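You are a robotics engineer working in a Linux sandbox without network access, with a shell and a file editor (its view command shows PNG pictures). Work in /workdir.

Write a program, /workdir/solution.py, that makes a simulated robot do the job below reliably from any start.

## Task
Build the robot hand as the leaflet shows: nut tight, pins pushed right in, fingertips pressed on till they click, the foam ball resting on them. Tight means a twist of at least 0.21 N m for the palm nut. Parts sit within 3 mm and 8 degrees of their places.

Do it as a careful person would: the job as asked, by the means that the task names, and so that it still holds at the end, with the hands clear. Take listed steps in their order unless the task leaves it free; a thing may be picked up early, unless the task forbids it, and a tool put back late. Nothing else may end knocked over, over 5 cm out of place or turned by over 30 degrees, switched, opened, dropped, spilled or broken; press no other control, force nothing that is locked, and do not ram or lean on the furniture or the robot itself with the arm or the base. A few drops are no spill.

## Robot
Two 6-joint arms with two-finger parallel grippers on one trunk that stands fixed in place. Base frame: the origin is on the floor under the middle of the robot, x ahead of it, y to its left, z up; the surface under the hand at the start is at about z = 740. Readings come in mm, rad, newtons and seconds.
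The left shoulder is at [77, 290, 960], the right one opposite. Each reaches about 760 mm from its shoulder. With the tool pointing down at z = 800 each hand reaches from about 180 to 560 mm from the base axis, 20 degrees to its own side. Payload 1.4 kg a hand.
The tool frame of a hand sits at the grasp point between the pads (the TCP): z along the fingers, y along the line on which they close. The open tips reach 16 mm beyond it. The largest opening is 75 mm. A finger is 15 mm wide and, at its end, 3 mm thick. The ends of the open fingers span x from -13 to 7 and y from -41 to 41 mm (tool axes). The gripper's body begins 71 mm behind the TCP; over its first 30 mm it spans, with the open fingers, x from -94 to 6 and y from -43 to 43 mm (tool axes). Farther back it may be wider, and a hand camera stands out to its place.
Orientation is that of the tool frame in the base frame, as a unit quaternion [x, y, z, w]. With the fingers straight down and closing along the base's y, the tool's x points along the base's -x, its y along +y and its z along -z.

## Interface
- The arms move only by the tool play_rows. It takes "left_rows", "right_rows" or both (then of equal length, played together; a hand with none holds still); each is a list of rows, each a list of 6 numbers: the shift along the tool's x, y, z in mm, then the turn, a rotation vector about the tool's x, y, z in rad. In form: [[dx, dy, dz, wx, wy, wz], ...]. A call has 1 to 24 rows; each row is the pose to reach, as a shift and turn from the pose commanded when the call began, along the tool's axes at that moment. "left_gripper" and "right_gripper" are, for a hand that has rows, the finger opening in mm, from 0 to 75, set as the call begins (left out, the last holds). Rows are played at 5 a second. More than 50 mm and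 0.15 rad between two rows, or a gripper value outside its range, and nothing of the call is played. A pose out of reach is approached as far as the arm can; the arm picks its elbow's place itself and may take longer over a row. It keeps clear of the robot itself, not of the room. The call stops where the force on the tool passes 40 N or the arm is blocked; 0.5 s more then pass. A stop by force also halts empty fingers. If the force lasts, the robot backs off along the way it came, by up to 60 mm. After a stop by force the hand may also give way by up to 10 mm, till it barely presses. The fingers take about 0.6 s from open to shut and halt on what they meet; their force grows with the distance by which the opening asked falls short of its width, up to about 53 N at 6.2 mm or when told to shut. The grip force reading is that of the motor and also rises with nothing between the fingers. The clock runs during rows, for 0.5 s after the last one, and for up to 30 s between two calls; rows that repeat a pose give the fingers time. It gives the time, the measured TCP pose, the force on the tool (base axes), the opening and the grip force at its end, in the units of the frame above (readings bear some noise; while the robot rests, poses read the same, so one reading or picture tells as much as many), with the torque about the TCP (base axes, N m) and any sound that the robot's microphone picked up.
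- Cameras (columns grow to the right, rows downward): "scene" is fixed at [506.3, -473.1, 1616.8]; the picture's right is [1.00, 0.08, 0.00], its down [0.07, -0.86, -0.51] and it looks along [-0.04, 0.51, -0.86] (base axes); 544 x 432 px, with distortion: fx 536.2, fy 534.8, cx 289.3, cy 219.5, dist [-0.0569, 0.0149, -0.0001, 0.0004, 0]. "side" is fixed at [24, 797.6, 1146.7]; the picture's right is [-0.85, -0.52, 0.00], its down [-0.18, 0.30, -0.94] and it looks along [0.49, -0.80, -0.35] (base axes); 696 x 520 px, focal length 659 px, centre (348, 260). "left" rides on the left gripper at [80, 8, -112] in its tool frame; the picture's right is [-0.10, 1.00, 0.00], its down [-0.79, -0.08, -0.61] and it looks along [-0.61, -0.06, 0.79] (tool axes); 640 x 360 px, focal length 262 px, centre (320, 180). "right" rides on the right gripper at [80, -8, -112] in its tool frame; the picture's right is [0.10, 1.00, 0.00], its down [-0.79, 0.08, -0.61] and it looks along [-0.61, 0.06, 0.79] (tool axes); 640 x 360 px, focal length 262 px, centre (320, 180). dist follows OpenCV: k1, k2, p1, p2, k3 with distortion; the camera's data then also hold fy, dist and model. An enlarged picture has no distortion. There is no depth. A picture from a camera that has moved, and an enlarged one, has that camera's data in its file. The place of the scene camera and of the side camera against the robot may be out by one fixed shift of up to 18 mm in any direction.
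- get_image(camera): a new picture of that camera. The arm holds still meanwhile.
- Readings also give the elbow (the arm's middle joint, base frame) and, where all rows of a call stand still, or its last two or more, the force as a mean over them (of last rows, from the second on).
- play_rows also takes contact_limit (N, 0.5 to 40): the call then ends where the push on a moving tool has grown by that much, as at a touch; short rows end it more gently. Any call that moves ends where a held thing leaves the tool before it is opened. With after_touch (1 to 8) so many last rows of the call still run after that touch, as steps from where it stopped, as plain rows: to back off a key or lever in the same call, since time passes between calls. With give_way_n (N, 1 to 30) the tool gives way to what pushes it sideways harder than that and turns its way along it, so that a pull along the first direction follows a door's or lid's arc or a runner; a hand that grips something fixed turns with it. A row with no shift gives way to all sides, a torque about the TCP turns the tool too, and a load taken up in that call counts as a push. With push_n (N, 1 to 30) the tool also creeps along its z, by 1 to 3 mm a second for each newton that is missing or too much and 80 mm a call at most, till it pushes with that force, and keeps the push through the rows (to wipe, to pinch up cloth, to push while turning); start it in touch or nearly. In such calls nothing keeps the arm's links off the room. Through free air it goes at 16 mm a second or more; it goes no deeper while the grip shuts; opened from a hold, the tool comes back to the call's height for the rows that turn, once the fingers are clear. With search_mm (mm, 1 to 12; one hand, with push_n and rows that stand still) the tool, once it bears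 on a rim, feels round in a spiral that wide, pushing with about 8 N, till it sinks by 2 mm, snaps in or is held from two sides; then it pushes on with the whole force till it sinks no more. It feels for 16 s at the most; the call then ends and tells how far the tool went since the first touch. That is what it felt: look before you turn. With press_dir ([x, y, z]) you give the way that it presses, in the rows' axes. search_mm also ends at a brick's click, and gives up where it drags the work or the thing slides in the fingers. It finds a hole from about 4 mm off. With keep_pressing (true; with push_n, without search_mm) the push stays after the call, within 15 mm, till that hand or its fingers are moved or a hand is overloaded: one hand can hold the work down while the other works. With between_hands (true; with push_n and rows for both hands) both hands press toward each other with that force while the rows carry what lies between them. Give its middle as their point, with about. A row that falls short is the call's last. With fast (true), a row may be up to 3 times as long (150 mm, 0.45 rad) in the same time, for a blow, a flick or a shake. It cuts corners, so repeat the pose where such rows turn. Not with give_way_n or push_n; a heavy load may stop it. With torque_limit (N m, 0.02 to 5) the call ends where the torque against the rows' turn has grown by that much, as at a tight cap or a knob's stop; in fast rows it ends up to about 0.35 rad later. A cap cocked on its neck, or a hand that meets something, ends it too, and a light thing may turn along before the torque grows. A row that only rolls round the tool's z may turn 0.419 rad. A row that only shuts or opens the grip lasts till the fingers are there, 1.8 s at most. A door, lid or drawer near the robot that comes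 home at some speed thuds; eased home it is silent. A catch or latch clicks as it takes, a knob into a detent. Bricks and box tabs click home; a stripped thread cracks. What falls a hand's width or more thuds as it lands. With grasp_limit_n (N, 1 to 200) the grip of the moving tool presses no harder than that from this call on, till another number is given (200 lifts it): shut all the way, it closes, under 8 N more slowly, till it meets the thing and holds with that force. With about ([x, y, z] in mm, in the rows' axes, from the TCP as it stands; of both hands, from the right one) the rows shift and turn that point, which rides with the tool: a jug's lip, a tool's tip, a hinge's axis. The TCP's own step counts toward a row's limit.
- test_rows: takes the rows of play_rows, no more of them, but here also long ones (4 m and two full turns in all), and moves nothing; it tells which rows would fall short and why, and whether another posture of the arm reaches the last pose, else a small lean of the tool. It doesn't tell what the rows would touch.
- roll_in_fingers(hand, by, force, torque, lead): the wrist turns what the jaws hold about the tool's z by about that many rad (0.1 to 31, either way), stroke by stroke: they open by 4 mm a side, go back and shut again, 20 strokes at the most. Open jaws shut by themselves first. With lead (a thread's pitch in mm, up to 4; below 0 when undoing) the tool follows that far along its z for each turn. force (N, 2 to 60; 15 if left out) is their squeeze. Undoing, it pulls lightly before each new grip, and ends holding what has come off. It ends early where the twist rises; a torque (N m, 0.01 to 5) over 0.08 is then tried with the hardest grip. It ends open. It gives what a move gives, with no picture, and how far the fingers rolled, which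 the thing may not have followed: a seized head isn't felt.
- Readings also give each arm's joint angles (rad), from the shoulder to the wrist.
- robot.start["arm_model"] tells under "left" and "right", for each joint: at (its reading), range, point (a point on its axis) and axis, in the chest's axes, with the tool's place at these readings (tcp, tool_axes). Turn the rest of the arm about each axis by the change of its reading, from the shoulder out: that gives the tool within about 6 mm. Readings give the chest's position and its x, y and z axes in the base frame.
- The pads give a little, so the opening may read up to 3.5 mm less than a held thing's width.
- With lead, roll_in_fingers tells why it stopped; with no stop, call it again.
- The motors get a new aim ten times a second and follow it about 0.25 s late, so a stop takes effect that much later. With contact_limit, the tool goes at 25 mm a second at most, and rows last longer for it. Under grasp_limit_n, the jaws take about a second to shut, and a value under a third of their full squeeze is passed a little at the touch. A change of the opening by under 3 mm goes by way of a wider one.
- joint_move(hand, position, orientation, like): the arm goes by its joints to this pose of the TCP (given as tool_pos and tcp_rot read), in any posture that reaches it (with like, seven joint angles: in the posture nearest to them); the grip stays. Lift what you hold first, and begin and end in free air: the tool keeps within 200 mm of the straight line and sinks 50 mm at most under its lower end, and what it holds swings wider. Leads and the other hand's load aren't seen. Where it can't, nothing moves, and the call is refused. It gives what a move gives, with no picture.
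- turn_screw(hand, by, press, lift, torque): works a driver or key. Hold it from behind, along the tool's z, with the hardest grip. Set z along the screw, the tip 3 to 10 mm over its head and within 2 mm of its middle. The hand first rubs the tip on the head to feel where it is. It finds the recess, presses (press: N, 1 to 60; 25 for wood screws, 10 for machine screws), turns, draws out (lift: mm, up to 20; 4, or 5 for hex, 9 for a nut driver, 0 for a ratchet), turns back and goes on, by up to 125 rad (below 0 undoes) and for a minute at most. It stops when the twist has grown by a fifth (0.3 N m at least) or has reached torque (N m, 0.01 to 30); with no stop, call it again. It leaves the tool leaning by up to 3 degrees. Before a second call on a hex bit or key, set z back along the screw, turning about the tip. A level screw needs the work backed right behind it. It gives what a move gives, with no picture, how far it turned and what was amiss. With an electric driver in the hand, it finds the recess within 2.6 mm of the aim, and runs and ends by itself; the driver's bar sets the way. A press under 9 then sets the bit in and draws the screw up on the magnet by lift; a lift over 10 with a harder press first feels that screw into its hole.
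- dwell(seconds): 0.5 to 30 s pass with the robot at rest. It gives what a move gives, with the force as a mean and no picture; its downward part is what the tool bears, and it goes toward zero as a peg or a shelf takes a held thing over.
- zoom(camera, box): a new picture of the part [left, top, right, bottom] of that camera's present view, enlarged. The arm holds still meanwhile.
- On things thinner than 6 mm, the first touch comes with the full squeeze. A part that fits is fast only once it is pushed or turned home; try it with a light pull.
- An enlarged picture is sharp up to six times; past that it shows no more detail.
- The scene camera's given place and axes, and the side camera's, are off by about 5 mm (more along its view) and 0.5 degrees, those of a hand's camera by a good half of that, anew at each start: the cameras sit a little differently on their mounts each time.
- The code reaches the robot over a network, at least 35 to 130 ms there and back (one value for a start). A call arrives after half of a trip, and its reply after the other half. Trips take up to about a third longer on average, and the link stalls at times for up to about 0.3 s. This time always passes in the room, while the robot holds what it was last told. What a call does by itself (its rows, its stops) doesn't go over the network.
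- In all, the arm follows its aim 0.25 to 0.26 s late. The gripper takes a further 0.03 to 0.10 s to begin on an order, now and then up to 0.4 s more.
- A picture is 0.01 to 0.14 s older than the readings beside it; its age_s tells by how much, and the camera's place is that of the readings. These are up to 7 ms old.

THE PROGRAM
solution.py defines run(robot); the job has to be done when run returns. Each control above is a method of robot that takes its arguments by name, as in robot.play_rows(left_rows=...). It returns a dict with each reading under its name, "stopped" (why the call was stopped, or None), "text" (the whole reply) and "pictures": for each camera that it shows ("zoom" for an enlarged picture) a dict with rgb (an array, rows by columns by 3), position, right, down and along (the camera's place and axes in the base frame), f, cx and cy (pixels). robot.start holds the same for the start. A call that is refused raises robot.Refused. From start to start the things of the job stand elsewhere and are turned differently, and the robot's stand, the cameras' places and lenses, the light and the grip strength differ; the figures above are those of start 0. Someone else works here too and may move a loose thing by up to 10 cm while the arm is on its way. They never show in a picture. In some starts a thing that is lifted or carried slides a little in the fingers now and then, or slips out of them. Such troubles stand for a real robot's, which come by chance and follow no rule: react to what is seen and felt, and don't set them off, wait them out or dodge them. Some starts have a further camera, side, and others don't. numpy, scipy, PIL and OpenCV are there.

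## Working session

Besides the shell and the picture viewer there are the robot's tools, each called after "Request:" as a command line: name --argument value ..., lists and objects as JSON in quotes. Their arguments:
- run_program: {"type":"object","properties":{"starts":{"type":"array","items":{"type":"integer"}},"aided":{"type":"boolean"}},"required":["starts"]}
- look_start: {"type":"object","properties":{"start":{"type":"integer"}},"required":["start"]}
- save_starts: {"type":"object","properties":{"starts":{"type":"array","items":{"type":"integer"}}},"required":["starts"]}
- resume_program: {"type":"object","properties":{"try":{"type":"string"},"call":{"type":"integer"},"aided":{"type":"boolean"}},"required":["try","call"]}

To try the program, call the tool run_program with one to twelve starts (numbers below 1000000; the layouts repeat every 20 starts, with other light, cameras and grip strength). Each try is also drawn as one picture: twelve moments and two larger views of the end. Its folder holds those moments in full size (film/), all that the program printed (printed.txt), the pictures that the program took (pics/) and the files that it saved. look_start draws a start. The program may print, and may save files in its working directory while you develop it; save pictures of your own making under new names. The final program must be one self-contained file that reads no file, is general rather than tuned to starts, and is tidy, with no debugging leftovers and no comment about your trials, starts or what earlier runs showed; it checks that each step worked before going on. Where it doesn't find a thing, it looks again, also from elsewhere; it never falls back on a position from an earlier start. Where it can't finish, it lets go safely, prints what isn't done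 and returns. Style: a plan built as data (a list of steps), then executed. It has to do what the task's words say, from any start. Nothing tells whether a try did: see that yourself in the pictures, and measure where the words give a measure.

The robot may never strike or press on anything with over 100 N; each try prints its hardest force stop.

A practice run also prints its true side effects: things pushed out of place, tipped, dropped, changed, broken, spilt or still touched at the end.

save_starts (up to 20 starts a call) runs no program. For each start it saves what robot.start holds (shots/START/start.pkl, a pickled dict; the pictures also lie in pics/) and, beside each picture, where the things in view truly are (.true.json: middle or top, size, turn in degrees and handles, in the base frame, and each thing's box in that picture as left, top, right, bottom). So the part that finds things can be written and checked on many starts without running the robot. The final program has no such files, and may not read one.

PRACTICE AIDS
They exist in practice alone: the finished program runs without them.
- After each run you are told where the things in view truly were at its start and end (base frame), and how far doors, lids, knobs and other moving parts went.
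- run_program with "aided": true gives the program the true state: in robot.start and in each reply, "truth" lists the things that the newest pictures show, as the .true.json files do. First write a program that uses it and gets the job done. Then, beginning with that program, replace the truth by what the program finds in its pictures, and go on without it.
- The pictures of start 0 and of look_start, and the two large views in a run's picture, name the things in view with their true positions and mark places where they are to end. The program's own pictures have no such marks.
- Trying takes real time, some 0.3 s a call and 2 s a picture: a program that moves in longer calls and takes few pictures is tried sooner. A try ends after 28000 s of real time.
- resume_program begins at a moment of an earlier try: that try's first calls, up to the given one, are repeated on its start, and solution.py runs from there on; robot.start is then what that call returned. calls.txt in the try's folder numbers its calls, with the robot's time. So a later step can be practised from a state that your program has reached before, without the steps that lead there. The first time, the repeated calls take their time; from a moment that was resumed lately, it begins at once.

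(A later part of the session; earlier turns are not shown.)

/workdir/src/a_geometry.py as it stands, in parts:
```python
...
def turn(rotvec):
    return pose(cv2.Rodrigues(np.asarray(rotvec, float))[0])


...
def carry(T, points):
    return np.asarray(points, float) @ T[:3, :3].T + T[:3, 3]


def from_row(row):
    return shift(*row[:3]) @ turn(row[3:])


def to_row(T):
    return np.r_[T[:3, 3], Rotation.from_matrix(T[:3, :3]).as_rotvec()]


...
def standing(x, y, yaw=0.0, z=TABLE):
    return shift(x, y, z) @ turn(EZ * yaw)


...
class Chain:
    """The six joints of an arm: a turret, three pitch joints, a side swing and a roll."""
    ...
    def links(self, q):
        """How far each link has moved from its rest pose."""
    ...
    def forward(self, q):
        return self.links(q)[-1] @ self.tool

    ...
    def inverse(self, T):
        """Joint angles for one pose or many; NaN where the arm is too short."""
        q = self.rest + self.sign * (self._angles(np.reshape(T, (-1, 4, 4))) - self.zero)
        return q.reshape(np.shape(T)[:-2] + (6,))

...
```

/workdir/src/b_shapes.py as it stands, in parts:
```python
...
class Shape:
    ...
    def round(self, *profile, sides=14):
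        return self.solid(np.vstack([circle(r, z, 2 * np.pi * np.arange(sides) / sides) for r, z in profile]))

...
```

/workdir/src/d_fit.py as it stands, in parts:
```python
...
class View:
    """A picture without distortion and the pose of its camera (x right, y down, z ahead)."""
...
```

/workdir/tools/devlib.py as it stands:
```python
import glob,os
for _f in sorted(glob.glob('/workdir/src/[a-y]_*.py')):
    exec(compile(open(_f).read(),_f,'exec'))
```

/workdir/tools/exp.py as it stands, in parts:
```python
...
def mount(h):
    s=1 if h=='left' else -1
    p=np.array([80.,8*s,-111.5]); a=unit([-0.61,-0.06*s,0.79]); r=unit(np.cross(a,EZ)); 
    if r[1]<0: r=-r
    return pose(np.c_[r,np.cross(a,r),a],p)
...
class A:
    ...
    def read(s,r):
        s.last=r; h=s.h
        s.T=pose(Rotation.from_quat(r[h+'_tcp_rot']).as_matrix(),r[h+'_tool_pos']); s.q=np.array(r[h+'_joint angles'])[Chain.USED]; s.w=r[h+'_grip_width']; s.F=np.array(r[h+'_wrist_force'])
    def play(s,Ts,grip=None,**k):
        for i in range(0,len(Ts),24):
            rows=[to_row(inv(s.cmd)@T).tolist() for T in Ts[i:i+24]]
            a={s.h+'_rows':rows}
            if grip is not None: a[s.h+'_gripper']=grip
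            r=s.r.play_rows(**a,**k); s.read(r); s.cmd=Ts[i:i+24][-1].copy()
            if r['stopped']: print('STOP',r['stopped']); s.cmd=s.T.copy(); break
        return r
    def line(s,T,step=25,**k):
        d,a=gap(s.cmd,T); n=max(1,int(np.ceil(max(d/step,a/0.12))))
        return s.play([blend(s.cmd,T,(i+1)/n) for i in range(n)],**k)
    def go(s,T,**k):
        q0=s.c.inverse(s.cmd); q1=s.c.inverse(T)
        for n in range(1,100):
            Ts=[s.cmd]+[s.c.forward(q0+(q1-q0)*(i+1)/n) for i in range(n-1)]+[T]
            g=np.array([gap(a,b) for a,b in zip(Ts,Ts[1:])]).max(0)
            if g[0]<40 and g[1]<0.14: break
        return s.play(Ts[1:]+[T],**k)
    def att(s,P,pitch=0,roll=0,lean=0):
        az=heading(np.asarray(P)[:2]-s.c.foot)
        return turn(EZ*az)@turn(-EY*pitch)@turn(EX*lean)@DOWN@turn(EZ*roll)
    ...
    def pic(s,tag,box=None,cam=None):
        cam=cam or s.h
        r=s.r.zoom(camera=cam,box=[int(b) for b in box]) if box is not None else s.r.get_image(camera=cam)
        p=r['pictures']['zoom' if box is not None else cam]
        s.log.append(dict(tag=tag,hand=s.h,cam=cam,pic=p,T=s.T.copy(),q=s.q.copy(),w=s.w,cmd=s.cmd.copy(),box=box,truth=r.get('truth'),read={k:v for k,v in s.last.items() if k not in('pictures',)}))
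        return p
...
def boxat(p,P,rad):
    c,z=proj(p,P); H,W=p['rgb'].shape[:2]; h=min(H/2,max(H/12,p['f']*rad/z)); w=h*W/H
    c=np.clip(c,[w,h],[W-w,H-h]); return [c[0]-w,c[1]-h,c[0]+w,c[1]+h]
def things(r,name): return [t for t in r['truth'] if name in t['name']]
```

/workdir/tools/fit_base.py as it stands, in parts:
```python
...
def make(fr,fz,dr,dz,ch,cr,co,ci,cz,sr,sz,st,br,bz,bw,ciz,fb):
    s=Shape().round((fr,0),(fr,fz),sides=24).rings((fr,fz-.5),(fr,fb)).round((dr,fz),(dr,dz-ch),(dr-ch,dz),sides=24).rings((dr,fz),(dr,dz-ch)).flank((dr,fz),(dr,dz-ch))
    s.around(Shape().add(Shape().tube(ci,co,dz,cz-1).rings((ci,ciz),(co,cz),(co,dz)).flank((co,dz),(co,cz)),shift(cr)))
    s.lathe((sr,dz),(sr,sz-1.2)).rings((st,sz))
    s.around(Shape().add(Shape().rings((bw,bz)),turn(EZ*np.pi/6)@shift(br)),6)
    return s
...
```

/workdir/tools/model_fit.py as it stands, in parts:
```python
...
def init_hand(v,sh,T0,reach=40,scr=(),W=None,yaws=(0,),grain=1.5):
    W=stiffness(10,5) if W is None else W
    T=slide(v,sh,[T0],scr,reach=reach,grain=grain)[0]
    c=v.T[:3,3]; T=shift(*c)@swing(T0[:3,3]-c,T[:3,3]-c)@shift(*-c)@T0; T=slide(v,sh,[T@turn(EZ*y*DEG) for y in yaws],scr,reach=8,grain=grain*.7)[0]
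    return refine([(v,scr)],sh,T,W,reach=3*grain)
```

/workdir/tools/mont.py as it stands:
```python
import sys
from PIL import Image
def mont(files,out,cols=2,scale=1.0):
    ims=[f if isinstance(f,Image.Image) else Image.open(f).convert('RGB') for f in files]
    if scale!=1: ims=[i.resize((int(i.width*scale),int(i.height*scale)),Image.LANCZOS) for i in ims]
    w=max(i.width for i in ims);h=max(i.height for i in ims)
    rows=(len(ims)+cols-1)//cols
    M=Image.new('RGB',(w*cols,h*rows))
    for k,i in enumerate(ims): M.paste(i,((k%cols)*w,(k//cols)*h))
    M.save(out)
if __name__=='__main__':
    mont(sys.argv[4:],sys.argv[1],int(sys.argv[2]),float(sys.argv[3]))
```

View /workdir/v/a.png

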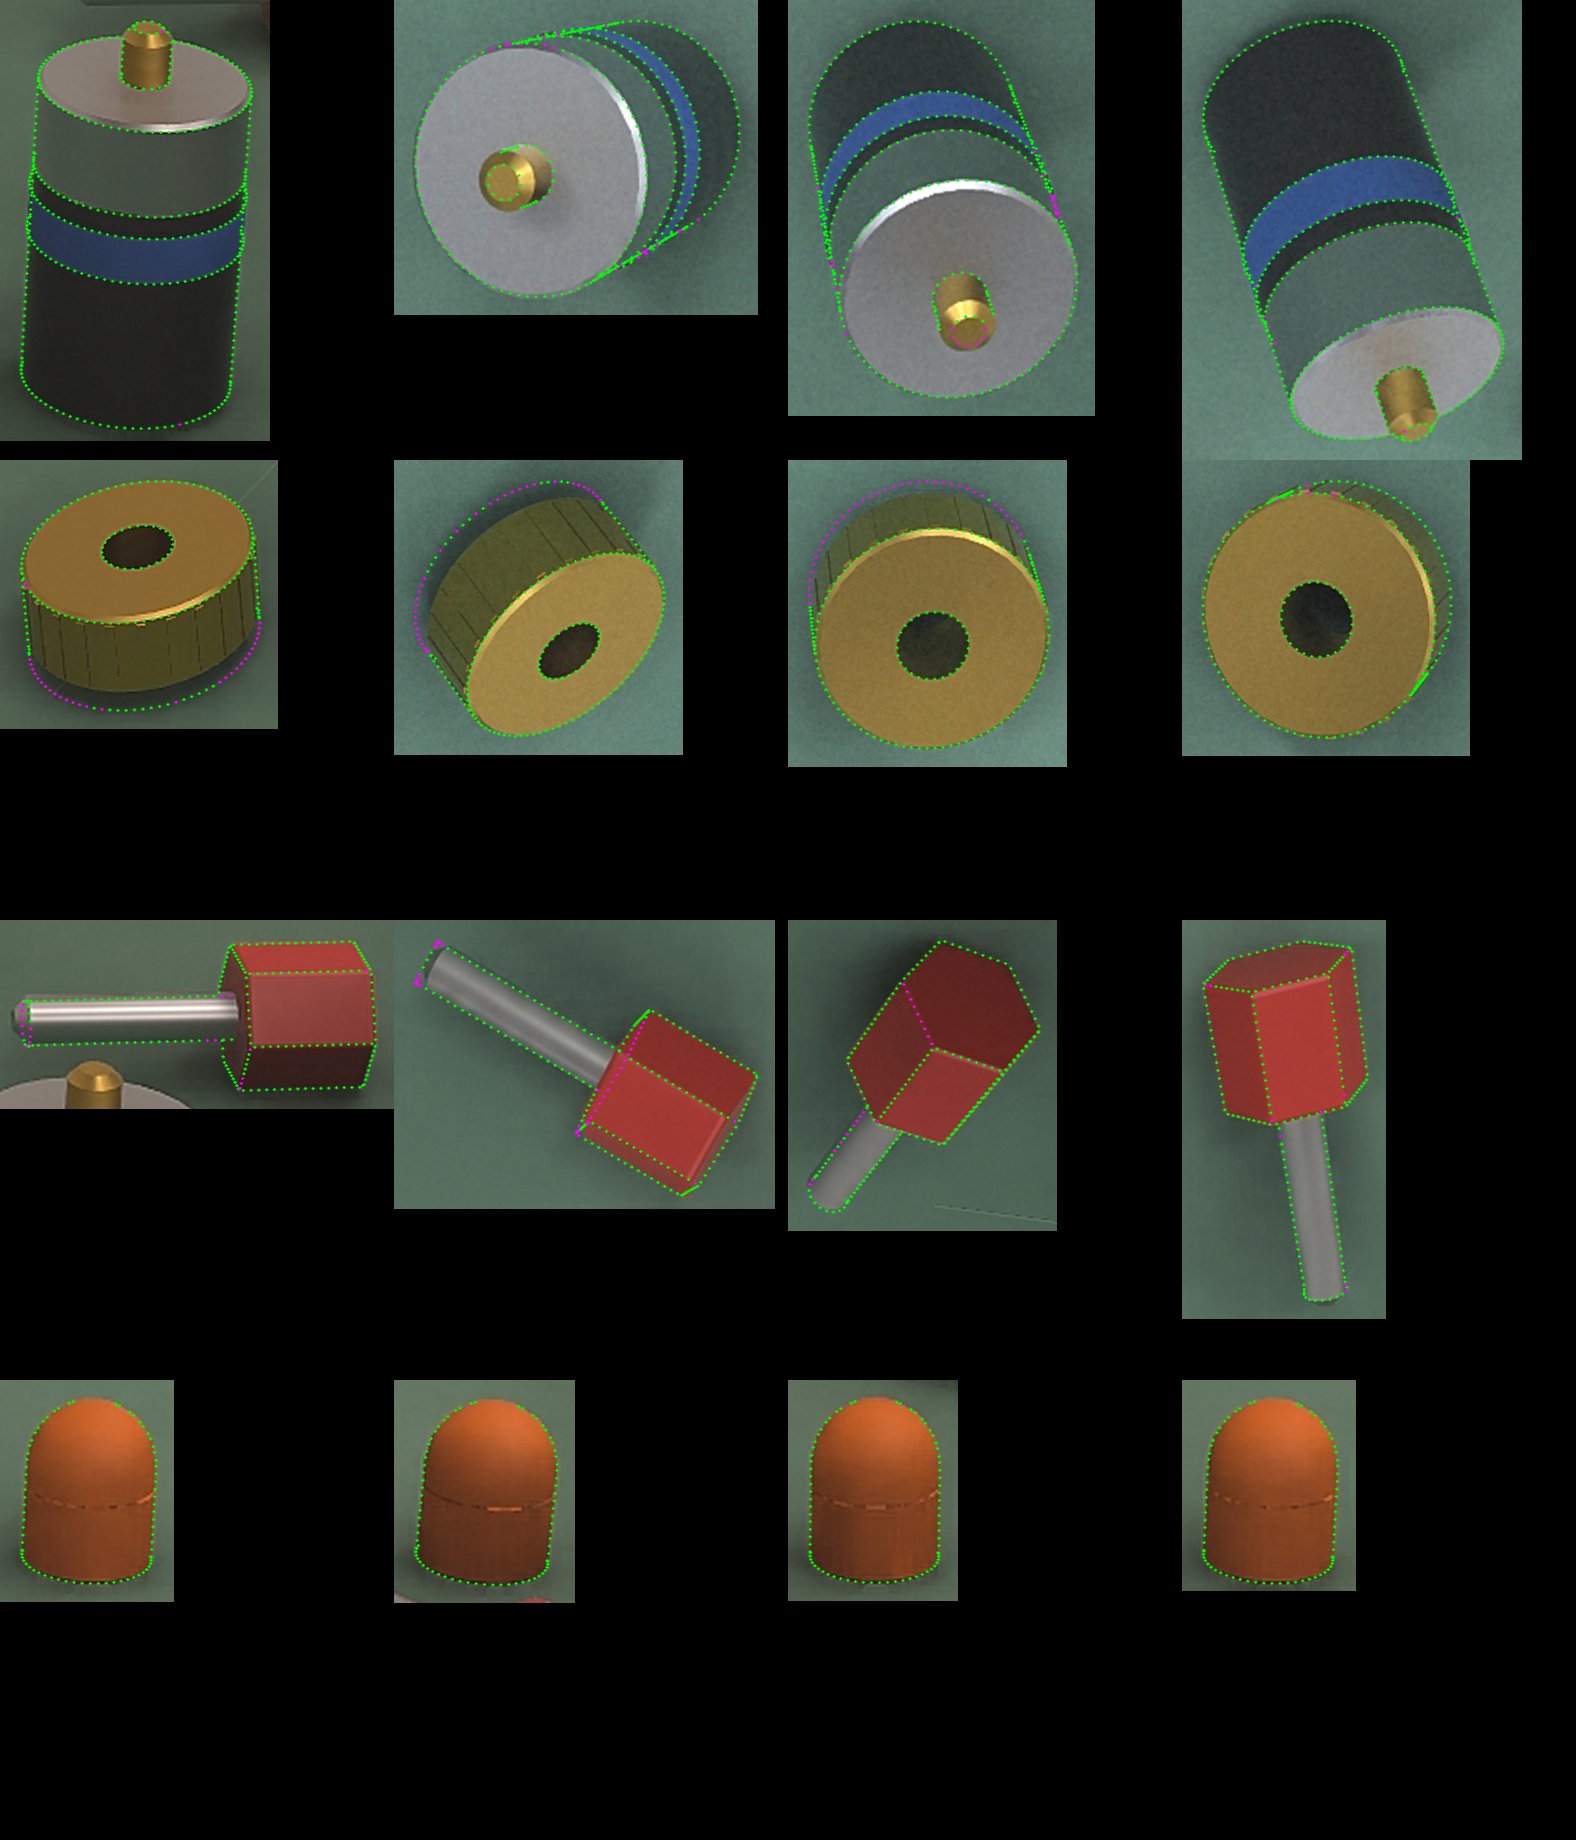

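View /workdir/v/b.png

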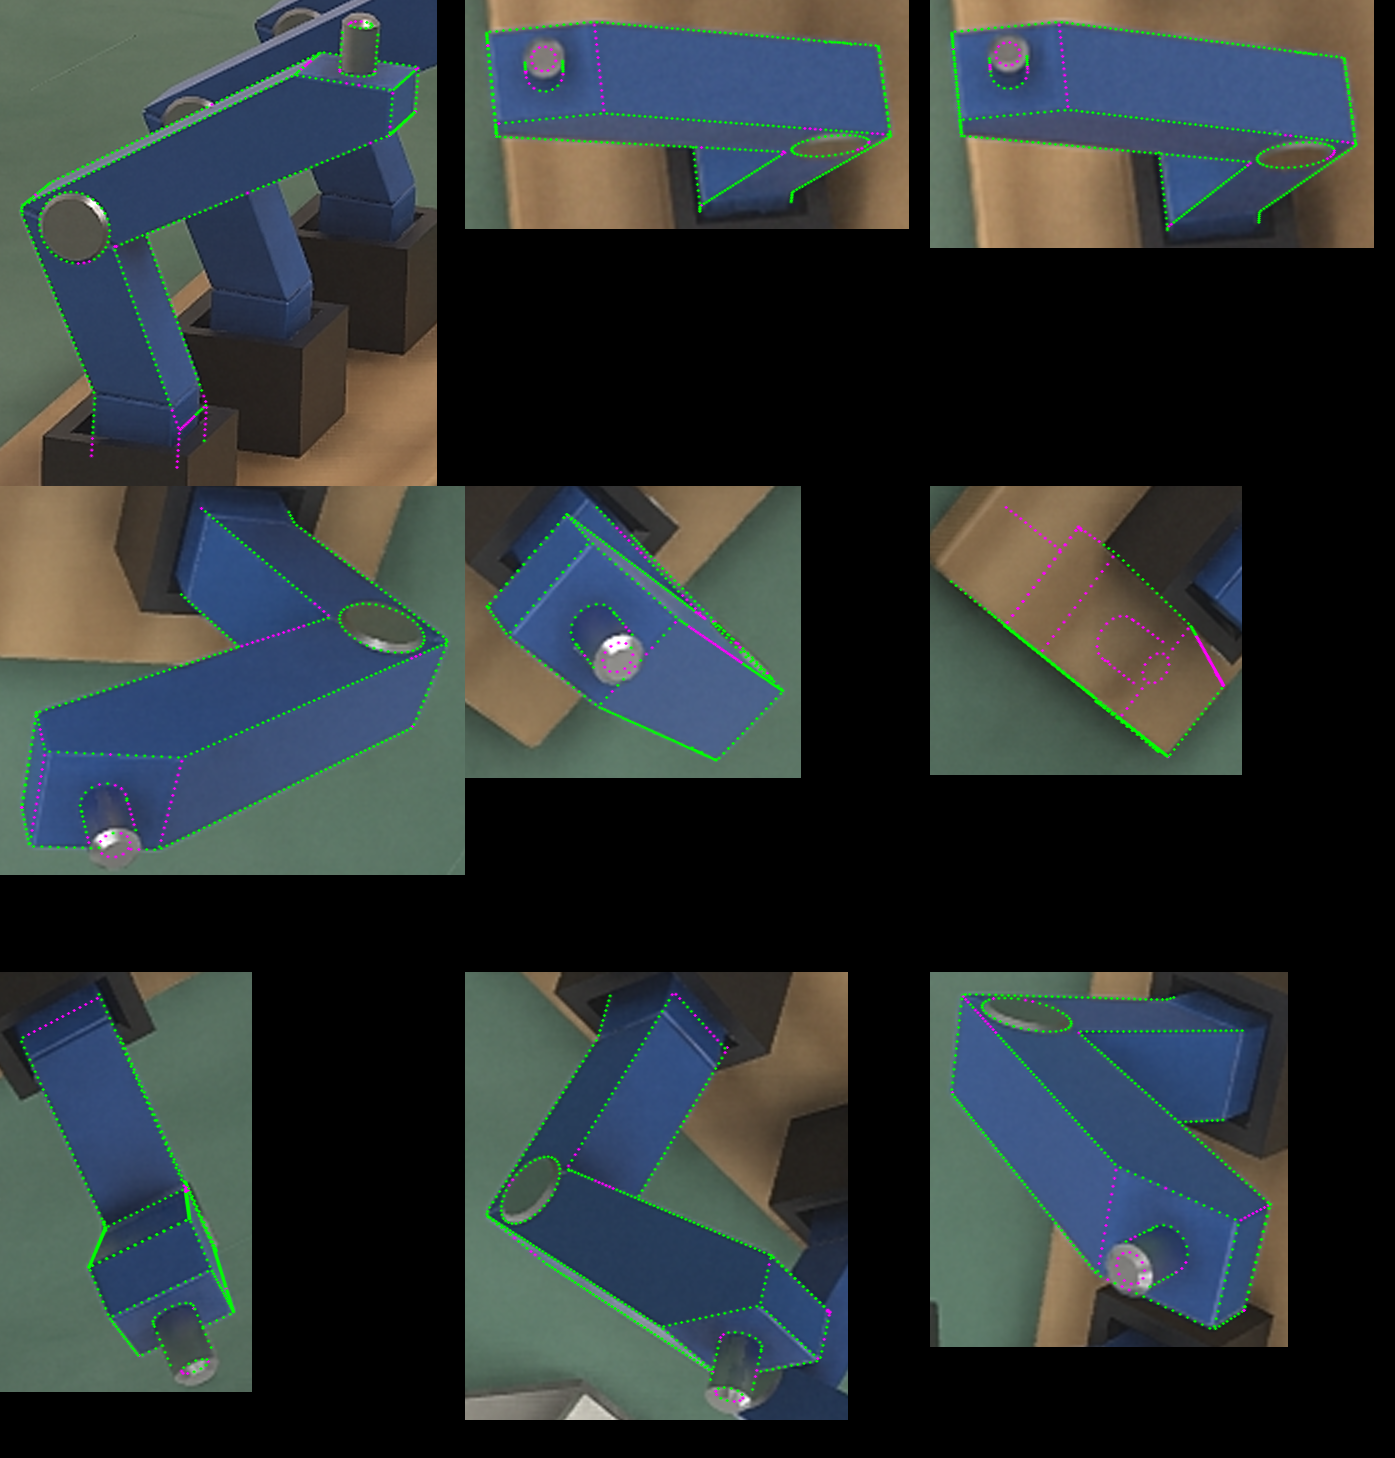

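```bash
cd /workdir; export OMP_NUM_THREADS=1 OPENBLAS_NUM_THREADS=1; cat > tools/kin1.py <<'E'
from model_fit import *
exec(open('/workdir/tools/fit_base.py').read().split('P=dict')[0].split('\n',1)[1])
sh=make(fr=61,fz=12,dr=45.85,dz=30,ch=2.2,cr=23,co=16.52,ci=13.2,cz=46.9,sr=4,sz=92.75,st=2.96,br=54,bz=13.5,bw=1.12,ciz=46,fb=1.3)
D={}
for s in (4,16,14,18):
  log=pickle.load(open(f'runs/004_start{s}/log.pkl','rb'))
  for e in log:
    if e['tag']=='wrist base':
        t=things(log[0],'wrist base')[0]
        v=View(e['pic']); T0=standing(*t['centre'][:2],(t['yaw']+90)*DEG); f=init_hand(v,sh,T0,yaws=(-6,-3,0,3,6))
        if f.score>.55:
            Ct=T0@inv(f.T)@v.T; M=mount(e['hand']); r=to_row(inv(v.T@inv(M))@Ct@inv(M))
            D.setdefault((s,e['hand']),[]).append((e['q'],v.T,Ct,f.weight,T0))
            if s in(4,16): print(s,e['hand'][0],e['q'].round(2),r[:3].round(1),(r[3:]/DEG).round(1))
print(np.sqrt(np.diag(np.linalg.inv(f.weight))))
pickle.dump(D,open('kin.pkl','wb'))
E
python3 tools/kin1.py
```

```text
4 l [0.59 0.28 1.62 1.21 1.7  1.02] [ 0.9 -3.6 -1.3] [-1.5 -2.4  7.7]
4 l [0.22 0.28 1.9  0.87 1.29 0.69] [ 2.3 -1.9  3.1] [-2.5 -1.4  8.1]
4 l [ 0.33 -0.37  2.61  0.27  1.39  0.5 ] [ 0.  -0.4  2.4] [-2.2 -0.9  7.7]
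4 l [0.92 0.53 1.44 1.33 2.02 0.48] [-5.8 -2.1 -4.3] [-2.7 -1.8  7.5]
4 l [-0.09  0.09  2.41  0.36  0.85  0.38] [3.1 1.  6.6] [-2.7 -0.1  7.9]
4 l [0.83 0.01 2.01 0.9  1.9  0.26] [-3.8 -0.3 -2.3] [-2.8 -0.9  7.8]
4 l [ 1.14 -0.07  2.36  0.56  2.26  0.26] [-6.1  1.6 -2.4] [-2.9 -1.   7.6]
4 l [ 1.03 -0.12  2.53  0.24  2.14 -0.18] [-5.3  2.1 -2.6] [-2.8  0.2  7.9]
4 l [ 0.16  0.27  1.98  0.76  1.04 -0.28] [ 0.3 -0.3  4.1] [-2.7  1.6  8.1]
4 l [ 1.32 -0.11  2.59  0.35  2.39 -0.3 ] [-4.7  7.  -2.8] [-3.2  0.6  7.5]
4 l [ 0.18 -0.38  2.44  0.62  1.17 -0.47] [0.4 0.9 2.1] [-2.2  1.5  8. ]
4 l [ 0.17 -0.48  2.66  0.35  1.1  -0.63] [0.7 1.2 2.5] [-1.9  1.8  7.8]
4 l [ 0.1   0.29  1.74  1.15  1.06 -0.8 ] [-1.   0.9  3.2] [-2.   2.8  8.2]
4 l [ 0.58  0.09  2.01  0.84  1.48 -1.07] [-1.5  4.4 -2.4] [-1.4  2.9  7.8]
4 r [1.31 0.28 2.11 0.23 2.25 1.83] [-13.5 -16.3   9.1] [ 2.5 -2.6 -2.8]
4 r [ 0.58  0.33  2.28 -0.2   1.01  1.25] [ -9.  -15.4   1.1] [ 4.  -0.5  2.4]
4 r [1.28 0.55 1.46 0.81 2.15 0.71] [  2.9 -18.6   5.2] [ 3.7  1.4 -2.4]
4 r [1.31 0.44 1.92 0.2  2.2  0.04] [ 13.8 -15.5   4.8] [ 2.   3.4 -2.5]
4 r [0.86 0.28 1.94 0.31 1.4  0.01] [ 12.1 -14.8  -0.6] [1.8 4.5 0.6]
4 r [ 1.38  0.48  1.88  0.26  2.3  -0.22] [ 15.1 -10.7   4.7] [ 1.3  3.5 -2.9]
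4 r [ 1.28  0.58  1.62  0.5   2.09 -0.46] [15.1 -6.7  2.8] [-0.   4.2 -2.3]
4 r [ 1.16  0.39  1.8   0.46  1.78 -1.  ] [16.1  1.9  1.4] [-2.8  4.  -1.1]
4 r [ 1.1   0.26  2.34 -0.29  1.66 -1.09] [18.2  6.   0.3] [-3.2  3.7 -0.6]
4 r [ 1.01  0.88  0.87  1.25  1.48 -1.34] [13.2  3.6 -1.2] [-4.   3.2  0.3]
16 l [0.51 0.18 1.75 1.18 1.71 1.03] [-0.1  4.7 -1.1] [-0.4  0.5 -1. ]
16 l [0.1  0.19 2.   0.86 1.29 0.66] [ 0.4  3.1 -3.1] [-0.1  0.7 -1.2]
16 l [0.85 0.44 1.56 1.3  2.02 0.51] [2.7 4.2 1. ] [-0.   0.3 -1. ]
16 l [ 0.21 -0.5   2.67  0.34  1.38  0.48] [ 2.4  5.1 -0.5] [ 0.2  0.9 -1.1]
16 l [ 1.11 -0.15  2.43  0.62  2.27  0.33] [6.7 5.9 2.3] [ 0.1  0.3 -0.5]
16 l [-0.24  0.01  2.47  0.42  0.84  0.3 ] [ 0.8  1.3 -1.9] [ 0.5  0.7 -1.5]
16 l [ 0.77 -0.08  2.1   0.91  1.9   0.29] [4.8 5.7 0.2] [ 0.2  0.6 -0.8]
16 l [ 0.98 -0.21  2.59  0.3   2.15 -0.12] [7.8 4.9 1.7] [ 0.5  0.3 -0.4]
16 l [ 1.32 -0.15  2.62  0.46  2.42 -0.16] [9.1 2.8 2.9] [ 0.3  0.2 -0.3]
16 l [ 0.04  0.2   2.07  0.76  1.04 -0.31] [ 1.8  2.4 -2.8] [ 0.7  0.5 -1.3]
16 l [ 0.03 -0.47  2.48  0.7   1.13 -0.52] [ 3.2  2.9 -1. ] [ 1.1  0.  -1.3]
16 l [ 0.02 -0.59  2.71  0.44  1.06 -0.68] [ 4.   2.3 -0.6] [ 1.1 -0.2 -1.4]
16 l [-0.02  0.21  1.84  1.14  1.05 -0.84] [ 0.6  2.9 -3.1] [ 0.8 -0.1 -1.2]
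16 l [ 0.49 -0.01  2.11  0.83  1.48 -1.06] [ 5.5  1.6 -1.8] [ 1.1 -0.1 -1.2]
16 r [1.21 0.5  1.67 0.42 2.05 0.85] [ -5.5 -26.   17. ] [ 4.6  2.7 -5.2]
16 r [1.07 0.28 2.02 0.15 1.75 0.81] [  1.3 -30.3  13.5] [ 5.3  3.6 -3.9]
16 r [0.73 0.34 1.84 0.41 1.16 0.73] [ -5.  -23.8   5.4] [ 4.7  3.3 -0.2]
16 r [ 0.95  0.23  2.19 -0.06  1.52  0.6 ] [  4.7 -31.2  10.5] [ 4.5  4.4 -2.4]
16 r [ 0.92  0.66  1.34  0.7   1.31 -0.49] [ 21.3 -12.2   4.3] [-2.   5.5 -1.2]
16 r [ 1.28  1.09  0.64  1.23  1.99 -0.69] [23.8 -5.9 15.1] [-3.4  4.5 -5.2]
16 r [ 0.87  0.39  1.83  0.32  1.22 -0.82] [25.  -3.4  5.7] [-3.7  4.4 -0.5]
16 r [ 0.94  0.32  2.07  0.05  1.29 -1.33] [25.2 11.9  8.2] [-5.5  1.9 -0.7]
[0.13396876 0.0784767  0.11964247 0.00102213 0.00142016 0.00149841]
```

```bash
cd /workdir; export OMP_NUM_THREADS=1 OPENBLAS_NUM_THREADS=1; cat > tools/kin2.py <<'E'
from model_fit import *
np.set_printoptions(suppress=True,linewidth=200,precision=2)
D=pickle.load(open('kin.pkl','rb'))
def grav(c,q):
    L=c.links(q); P=[carry(T,p) for T,p in zip(L,c.points)]; Ax=[T[:3,:3]@a for T,a in zip(L,c.axes)]; tool=L[-1]@c.tool
    ms=[(1,(P[1]+P[2])/2,1.3),(2,(P[2]+P[3])/2,0.9),(3,(P[3]+P[4])/2,.45),(4,P[5],.35),(5,carry(tool,[-44,0,-95]),.6)]
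    return np.array([sum(np.cross(p-P[j],[0,0,-9.8*m])@Ax[j] for k,p,m in ms if k>=j) for j in range(6)])/1000
for (s,h),obs in D.items():
    st=pickle.load(open(f'shots/{s}/start.pkl','rb')); c=Chain(st['arm_model'][h],np.array([0,0,960.])); M=mount(h)
    qs=[c.inverse(o[1]@inv(M)) for o in obs]; G=[grav(c,q) for q in qs]
    for sag in (1e-5,.02):
        def res(x,raw=False):
            r=[to_row(inv(o[2])@o[4]@standing(*x[12:15],0)@inv(o[4])@c.forward(q+x[:6]+x[15:21]*g)@M@from_row(x[6:12])) for q,g,o in zip(qs,G,obs)]
            if raw: return np.array(r)
            return np.r_[(np.array(r)/[.4,.4,.4,.002,.002,.002]).ravel(),x/([.1]*6+[2]*3+[.005]*3+[.3,.3,.005]+[sag]*6)]
        x=least_squares(res,np.zeros(21),x_scale=[.1]*6+[2]*3+[.005]*3+[.3,.3,.005]+[sag]*6).x; r=res(x,True)
        print(s,h,len(obs),'off',x[:6]/DEG,'mount',x[6:9],x[9:12]/DEG,'sag',x[15:]/DEG,'rms',r[:,:3].std(0),r[:,3:].std(0)/DEG)
print(G[0])
E
python3 tools/kin2.py
```

```text
4 left 14 off [ 1.81  0.07 -0.29 -0.07  3.   -6.72] mount [-4.76 -0.01 -0.44] [ 0.35 -0.05  0.25] sag [ 0. -0.  0.  0. -0.  0.] rms [0.48 0.68 0.64] [0.11 0.11 0.16]
4 left 14 off [ 1.8   0.14 -0.14 -0.16  2.98 -6.73] mount [-4.8  -0.27 -0.26] [ 0.38 -0.04  0.26] sag [-0.   -0.01 -0.05  0.37 -0.38  0.  ] rms [0.4  0.68 0.55] [0.14 0.1  0.12]
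4 right 10 off [-0.64  1.15 -0.81  3.98  2.18  0.1 ] mount [-3.35  1.48 -1.16] [0.11 0.09 0.26] sag [-0. -0. -0.  0. -0. -0.] rms [1.33 1.17 1.04] [0.08 0.11 0.08]
4 right 10 off [-0.65  1.56 -0.4   3.66  2.12  0.06] mount [-3.23  1.26 -1.02] [0.12 0.12 0.28] sag [ 0.   -0.04 -0.12  0.52 -0.49 -0.  ] rms [1.24 1.05 0.88] [0.15 0.13 0.14]
16 left 14 off [-0.75 -0.07  0.24  0.58 -0.44  1.21] mount [ 1.73 -1.25 -2.1 ] [-0.19  0.08 -0.04] sag [-0. -0.  0.  0. -0.  0.] rms [0.65 0.82 0.46] [0.15 0.13 0.15]
16 left 14 off [-0.76 -0.01  0.58  0.46 -0.45  1.2 ] mount [ 1.71 -1.46 -1.99] [-0.14  0.09 -0.04] sag [ 0.   -0.02 -0.09  0.38 -0.57  0.01] rms [0.59 0.81 0.38] [0.14 0.11 0.1 ]
16 right 8 off [-1.97  2.03 -2.16  6.37  0.68 -3.39] mount [-0.78 -2.67  5.36] [-0.26 -0.01  0.02] sag [-0. -0. -0.  0.  0. -0.] rms [1.86 2.3  1.32] [0.24 0.14 0.23]
16 right 8 off [-2.05  3.39  2.46  5.75  0.58 -3.73] mount [-0.69 -2.64  5.27] [-0.22  0.1   0.1 ] sag [ 0.   -0.12 -1.03  0.94  0.01 -0.  ] rms [1.36 1.51 1.33] [0.35 0.27 0.22]
14 left 14 off [ 0.66 -0.07  0.21  0.01  1.94  0.06] mount [ 0.25  5.11 -2.1 ] [-0.42  0.13  0.09] sag [ 0. -0.  0.  0. -0. -0.] rms [0.43 0.55 0.54] [0.15 0.19 0.24]
14 left 14 off [ 0.65  0.12  0.46 -0.1   1.94  0.06] mount [ 0.19  4.92 -2.05] [-0.37  0.13  0.1 ] sag [-0.   -0.03 -0.07  0.3  -0.99 -0.01] rms [0.43 0.54 0.48] [0.14 0.11 0.14]
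14 right 10 off [-0.75  0.76 -0.49  1.75 -0.48 -0.28] mount [0.28 1.23 1.38] [0.11 0.38 0.28] sag [ 0. -0. -0.  0.  0. -0.] rms [0.51 0.68 0.74] [0.1  0.06 0.08]
14 right 10 off [-0.75  0.93  0.42  1.7  -0.49 -0.3 ] mount [0.26 1.17 1.44] [0.1  0.38 0.28] sag [ 0.   -0.02 -0.2   0.14  0.17  0.  ] rms [0.53 0.58 0.75] [0.11 0.07 0.07]
18 left 14 off [-0.05 -0.38  0.95 -2.22 -1.35 -0.88] mount [1.02 1.69 0.55] [-0.19  0.   -0.05] sag [ 0.  0. -0.  0. -0. -0.] rms [1.01 1.3  0.63] [0.16 0.19 0.19]
18 left 14 off [-0.06 -0.74  1.25 -2.26 -1.35 -0.89] mount [1.   1.54 0.65] [-0.16 -0.01 -0.06] sag [ 0.    0.05 -0.06  0.19 -0.32 -0.  ] rms [1.04 1.17 0.7 ] [0.15 0.18 0.19]
18 right 10 off [ 0.57  0.15  0.64 -1.16  1.48 -0.46] mount [ 2.73 -0.57  9.05] [-0.16  0.18 -0.02] sag [ 0.  0. -0.  0.  0. -0.] rms [0.82 0.92 1.02] [0.13 0.13 0.12]
18 right 10 off [ 0.59 -0.81  1.75 -1.29  1.51 -0.4 ] mount [ 2.64 -1.52  9.74] [-0.17  0.17 -0.03] sag [ 0.    0.08 -0.21  0.43  0.26 -0.02] rms [0.75 0.76 0.89] [0.11 0.14 0.13]
[ 0.    9.85  5.    0.47 -0.11  0.  ]
```

```bash
cd /workdir; cat > solution.py <<'E'
import sys; sys.path.insert(0,'/workdir/tools')
from exp import *
def run(robot):
    log=[]; L=A(robot,'left',log); R=A(robot,'right',log); st=robot.start
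    def at(a,P,**k):
        T=a.att(P,**k); T[:3,3]=P; return T
    R.go(at(R,[300,-400,900.]))
    for roll in (-1.2,0.4,1.9):
        L.go(at(L,[380,150,900.],roll=roll))
        L.pic('grip',boxat(st['pictures']['side'],carry(L.T,[-10,0,-110]),170),cam='side')
        L.pic('jaw',boxat(st['pictures']['side'],carry(L.T,[-25,0,-35]),70),cam='side')
    L.go(at(L,[330,480,860.]))
    for a in (L,R):
        for g in (75,45,15):
            a.play([a.cmd],grip=g); a.pic('own'); a.pic('ownzoom',[213,120,427,240])
    if st['truth'][0]['centre'][0]==353:
        off=np.array([1.81,0.07,-0.29,-0.07,3.,-6.72])*DEG
        cm=lambda T:L.c.forward(L.c.inverse(T)-off)
        T=at(L,[353,124,900.]); L.go(cm(T),grip=40); T[2,3]=822; L.line(cm(T)); 
        r=L.play([L.cmd],grip=0); print(L.w,r['left_gripper_force'])
        L.pic('stud',boxat(st['pictures']['side'],[353,124,820],70),cam='side')
        for i in range(6):
            T[1,3]+=6; r=L.line(cm(T)); p=L.pic('stud',boxat(st['pictures']['side'],[353,124,820],70),cam='side'); print(L.T[:3,3],L.cmd[:3,3].round(1),L.F,L.q,L.c.inverse(L.cmd).round(3),things(log[-1],'base'))
        T[1,3]-=36; L.line(cm(T))
        for i in range(4):
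            T[2,3]+=6; r=L.line(cm(T)); p=L.pic('stud',boxat(st['pictures']['side'],[353,124,820],70),cam='side'); print(L.T[:3,3],L.cmd[:3,3].round(1),L.F,L.q,L.c.inverse(L.cmd).round(3),things(log[-1],'base'))
        T[2,3]-=24; L.line(cm(T)); L.play([L.cmd],grip=40); T[2,3]=900; L.line(cm(T))
    pickle.dump(log,open('log.pkl','wb'))
E
```

```text
(no output)
```

Request:
run_program --starts '[4,14]' --aided true

```text
start 4: the program ran to its end; ended at 41 s after 57 calls; force stops 0; side effects: none; picture: runs/005_start4/film.png
truly, at the start (base frame, mm): wrist base middle [353.0, 124.0, 787.0], turned 102.0 degrees; palm plate middle [491.0, 371.0, 755.0], turned 117.0 degrees; finger motor middle [416.0, 241.0, 764.0], turned 164.0 degrees; robot finger middle [562.0, -21.0, 795.0], turned 11.0 degrees; knuckle pin middle [320.0, 9.0, 748.0], turned -76.0 degrees; finger motor middle [296.0, 371.0, 764.0], turned -61.0 degrees; robot finger middle [573.0, -80.0, 795.0], turned 11.0 degrees; knuckle pin middle [379.0, -36.0, 748.0], turned -89.0 degrees; finger motor middle [612.0, 396.0, 764.0], turned -89.0 degrees; robot finger middle [584.0, -139.0, 795.0], turned 11.0 degrees; knuckle pin middle [345.0, -98.0, 748.0], turned -94.0 degrees; small foam ball middle [479.0, -163.0, 765.0], turned 101.0 degrees; fingertip middle [475.0, 87.0, 750.0], turned 110.0 degrees; fingertip middle [456.0, -17.0, 750.0], turned -66.0 degrees; fingertip middle [492.0, -77.0, 750.0], turned 79.0 degrees; palm nut middle [507.0, 184.0, 747.0], turned 173.0 degrees
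truly, at the end (base frame, mm): wrist base middle [351.0, 125.0, 787.0], turned 101.0 degrees; palm plate middle [491.0, 371.0, 755.0], turned 117.0 degrees; finger motor middle [416.0, 241.0, 764.0], turned 164.0 degrees; robot finger middle [562.0, -21.0, 795.0], turned 11.0 degrees; knuckle pin middle [320.0, 9.0, 748.0], turned -76.0 degrees; finger motor middle [296.0, 371.0, 764.0], turned -61.0 degrees; robot finger middle [573.0, -80.0, 795.0], turned 11.0 degrees; knuckle pin middle [379.0, -36.0, 748.0], turned -89.0 degrees; finger motor middle [612.0, 396.0, 764.0], turned -89.0 degrees; robot finger middle [584.0, -139.0, 795.0], turned 11.0 degrees; knuckle pin middle [345.0, -98.0, 748.0], turned -94.0 degrees; small foam ball middle [479.0, -163.0, 765.0], turned 101.0 degrees; fingertip middle [475.0, 87.0, 750.0], turned 110.0 degrees; fingertip middle [456.0, -17.0, 750.0], turned -66.0 degrees; fingertip middle [492.0, -77.0, 750.0], turned 79.0 degrees; palm nut middle [507.0, 184.0, 747.0], turned 173.0 degrees
740.0, 833.0]}]
[351.2 124.6 823.2] [350.  133.9 822. ] [ 0.6 -3.1  0.1] [0.499 0.553 1.759 0.815 1.51  0.108] [0.482 0.554 1.767 0.827 1.518 0.09 ] [{'name': 'wrist base', 'centre': [353.0, 124.0, 787.0], 'size': [124.0, 124.0, 93.0], 'yaw': 102.0, 'tilt': 0, 'foot_top_z': [740.0, 833.0]}]
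[351.7 125.6 823.4] [349.9 139.8 821.9] [-1.1 -4.2  2.7] [0.49  0.545 1.772 0.803 1.497 0.101] [0.468 0.544 1.782 0.821 1.518 0.076] [{'name': 'wrist base', 'centre': [353.0, 124.0, 787.0], 'size': [124.0, 124.0, 93.0], 'yaw': 102.0, 'tilt': 0, 'foot_top_z': [740.0, 834.0]}]
[351.8 127.6 824.9] [349.8 145.7 821.9] [-0.6 -5.6  0.8] [0.478 0.532 1.784 0.794 1.484 0.089] [0.454 0.535 1.797 0.815 1.518 0.062] [{'name': 'wrist base', 'centre': [353.0, 125.0, 788.0], 'size': [124.0, 124.0, 93.0], 'yaw': 102.0, 'tilt': 1, 'foot_top_z': [739.0, 837.0]}]
[351.8 129.4 826. ] [349.7 151.6 821.9] [-1.1 -6.6  3. ] [0.468 0.524 1.792 0.789 1.468 0.079] [0.44  0.525 1.812 0.809 1.518 0.048] [{'name': 'wrist base', 'centre': [353.0, 126.0, 789.0], 'size': [124.0, 124.0, 93.0], 'yaw': 102.0, 'tilt': 2, 'foot_top_z': [739.0, 839.0]}]
[351.8 131.8 827.2] [349.6 157.6 821.9] [-0.6 -6.6  2.6] [0.456 0.511 1.806 0.78  1.452 0.068] [0.425 0.517 1.826 0.804 1.518 0.033] [{'name': 'wrist base', 'centre': [353.0, 127.0, 790.0], 'size': [124.0, 124.0, 93.0], 'yaw': 102.0, 'tilt': 3, 'foot_top_z': [739.0, 841.0]}]
[348.  122.7 823.3] [350.2 122.  828. ] [-2.2  1.6 -2.2] [0.508 0.562 1.745 0.836 1.511 0.117] [0.509 0.563 1.724 0.86  1.518 0.117] [{'name': 'wrist base', 'centre': [352.0, 124.0, 787.0], 'size': [124.0, 124.0, 93.0], 'yaw': 102.0, 'tilt': 0, 'foot_top_z': [740.0, 833.0]}]
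[348. 123. 824.] [350.3 122.  834. ] [-1.   1.2 -7.9] [0.506 0.564 1.74  0.843 1.513 0.117] [0.509 0.553 1.714 0.88  1.518 0.117] [{'name': 'wrist base', 'centre': [352.0, 124.0, 787.0], 'size': [124.0, 124.0, 93.0], 'yaw': 102.0, 'tilt': 0, 'foot_top_z': [740.0, 833.0]}]
[347.8 122.8 824.2] [350.3 122.  840. ] [-1.9  1.6 -8.8] [0.508 0.565 1.738 0.846 1.513 0.117] [0.509 0.543 1.703 0.9   1.518 0.117] [{'name': 'wrist base', 'centre': [352.0, 124.0, 787.0], 'size': [124.0, 124.0, 93.0], 'yaw': 102.0, 'tilt': 0, 'foot_top_z': [740.0, 833.0]}]
[347.9 122.9 826.4] [350.3 122.  846. ] [ -1.6   0.9 -11.6] [0.508 0.564 1.731 0.859 1.513 0.117] [0.509 0.534 1.692 0.921 1.518 0.117] [{'name': 'wrist base', 'centre': [351.0, 125.0, 788.0], 'size': [124.0, 124.0, 93.0], 'yaw': 101.0, 'tilt': 0, 'foot_top_z': [741.0, 836.0]}]

start 14: the program ran to its end; ended at 23 s after 29 calls; force stops 0; side effects: none; picture: runs/005_start14/film.png
truly, at the start (base frame, mm): wrist base middle [363.0, 145.0, 787.0], turned 104.0 degrees; palm plate middle [560.0, 486.0, 755.0], turned 95.0 degrees; finger motor middle [423.0, 366.0, 764.0], turned 37.0 degrees; robot finger middle [544.0, 82.0, 795.0], turned 24.0 degrees; knuckle pin middle [336.0, 24.0, 748.0], turned -72.0 degrees; finger motor middle [321.0, 433.0, 764.0], turned -163.0 degrees; robot finger middle [568.0, 27.0, 795.0], turned 24.0 degrees; knuckle pin middle [408.0, 21.0, 748.0], turned -107.0 degrees; finger motor middle [402.0, 461.0, 764.0], turned -170.0 degrees; robot finger middle [593.0, -28.0, 795.0], turned 24.0 degrees; knuckle pin middle [317.0, -88.0, 748.0], turned -66.0 degrees; small foam ball middle [350.0, -274.0, 765.0], turned 68.0 degrees; fingertip middle [469.0, -6.0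, 750.0], turned -109.0 degrees; fingertip middle [422.0, -39.0, 750.0], turned -101.0 degrees; fingertip middle [481.0, -125.0, 750.0], turned -32.0 degrees; palm nut middle [506.0, 304.0, 747.0], turned 147.0 degrees
truly, at the end (base frame, mm): wrist base middle [363.0, 145.0, 787.0], turned 104.0 degrees; palm plate middle [560.0, 486.0, 755.0], turned 95.0 degrees; finger motor middle [423.0, 366.0, 764.0], turned 37.0 degrees; robot finger middle [544.0, 82.0, 795.0], turned 24.0 degrees; knuckle pin middle [336.0, 24.0, 748.0], turned -72.0 degrees; finger motor middle [321.0, 433.0, 764.0], turned -163.0 degrees; robot finger middle [568.0, 27.0, 795.0], turned 24.0 degrees; knuckle pin middle [408.0, 21.0, 748.0], turned -107.0 degrees; finger motor middle [402.0, 461.0, 764.0], turned -170.0 degrees; robot finger middle [593.0, -28.0, 795.0], turned 24.0 degrees; knuckle pin middle [317.0, -88.0, 748.0], turned -66.0 degrees; small foam ball middle [350.0, -274.0, 765.0], turned 68.0 degrees; fingertip middle [469.0, -6.0, 750.0], turned -109.0 degrees; fingertip middle [422.0, -39.0, 750.0], turned -101.0 degrees; fingertip middle [481.0, -125.0, 750.0], turned -32.0 degrees; palm nut middle [506.0, 304.0, 747.0], turned 147.0 degrees
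```

```bash
cd /workdir; python3 - <<'E'
import sys,pickle; sys.path.insert(0,'tools')
from mont import *
log=pickle.load(open('runs/005_start4/log.pkl','rb'))
g=lambda t:[Image.fromarray(e['pic']['rgb']).point(lambda v:min(255,int(255*(v/255)**.6))) for e in log if e['tag']==t]
mont(g('grip')+g('jaw'),'v/a.png',3,0.9)
E
```

```text
(no output)
```

View /workdir/v/a.png

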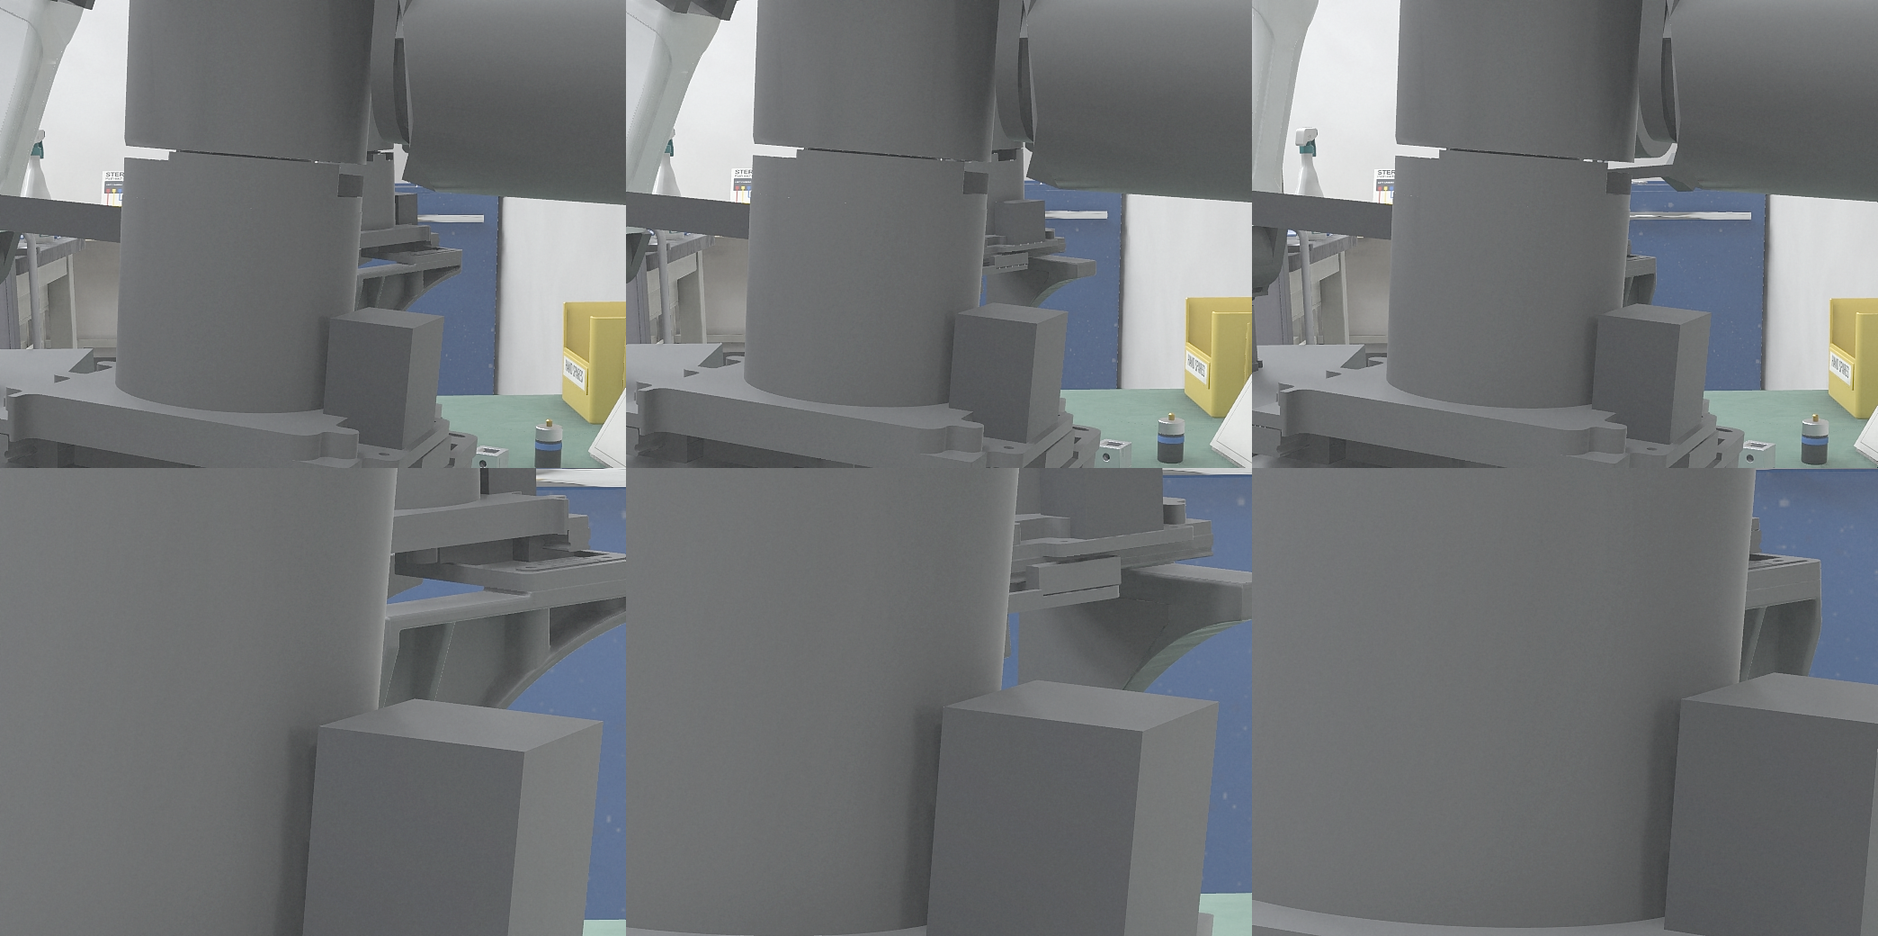

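```bash
cd /workdir; cat > solution.py <<'E'
import sys; sys.path.insert(0,'/workdir/tools')
from exp import *
def run(robot):
    log=[]; L=A(robot,'left',log); R=A(robot,'right',log); st=robot.start
    def at(a,P,**k):
        T=a.att(P,**k); T[:3,3]=P; return T
    if st['truth'][0]['centre'][0]==353:
        R.go(at(R,[300,-400,900.]))
        off=np.array([1.81,0.07,-0.29,-0.07,3.,-6.72])*DEG
        cm=lambda T:L.c.forward(L.c.inverse(T)-off)
        T=at(L,[353,124,900.]); L.go(cm(T),grip=40); T[2,3]=815; L.line(cm(T)); 
        r=L.play([L.cmd],grip=0); print(L.w,r['left_gripper_force'])
        def show(): 
            p=L.pic('stud'); print(L.T[:3,3],L.cmd[:3,3].round(1),L.F,L.w,things(log[-1],'base'))
        for i in range(3):
            T[2,3]+=13; r=L.line(cm(T),step=5); show()
        T=T@turn(EZ*-.9); T[0,3]+=50; T[1,3]+=30; L.line(cm(T),step=5); show()
        T[2,3]-=39; L.line(cm(T),step=4); show(); L.play([L.cmd],grip=40); T[2,3]=900; L.line(cm(T)); show()
    else:
        for roll in (-1.6,0,1.6):
            R.go(at(R,[380,-250,860.],roll=roll),grip=40)
            R.pic('grip',boxat(st['pictures']['side'],carry(R.T,[-10,0,-110]),170),cam='side')
            R.pic('jaw',boxat(st['pictures']['side'],carry(R.T,[-35,0,-30]),65),cam='side')
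    pickle.dump(log,open('log.pkl','wb'))
E
```

```text
(no output)
```

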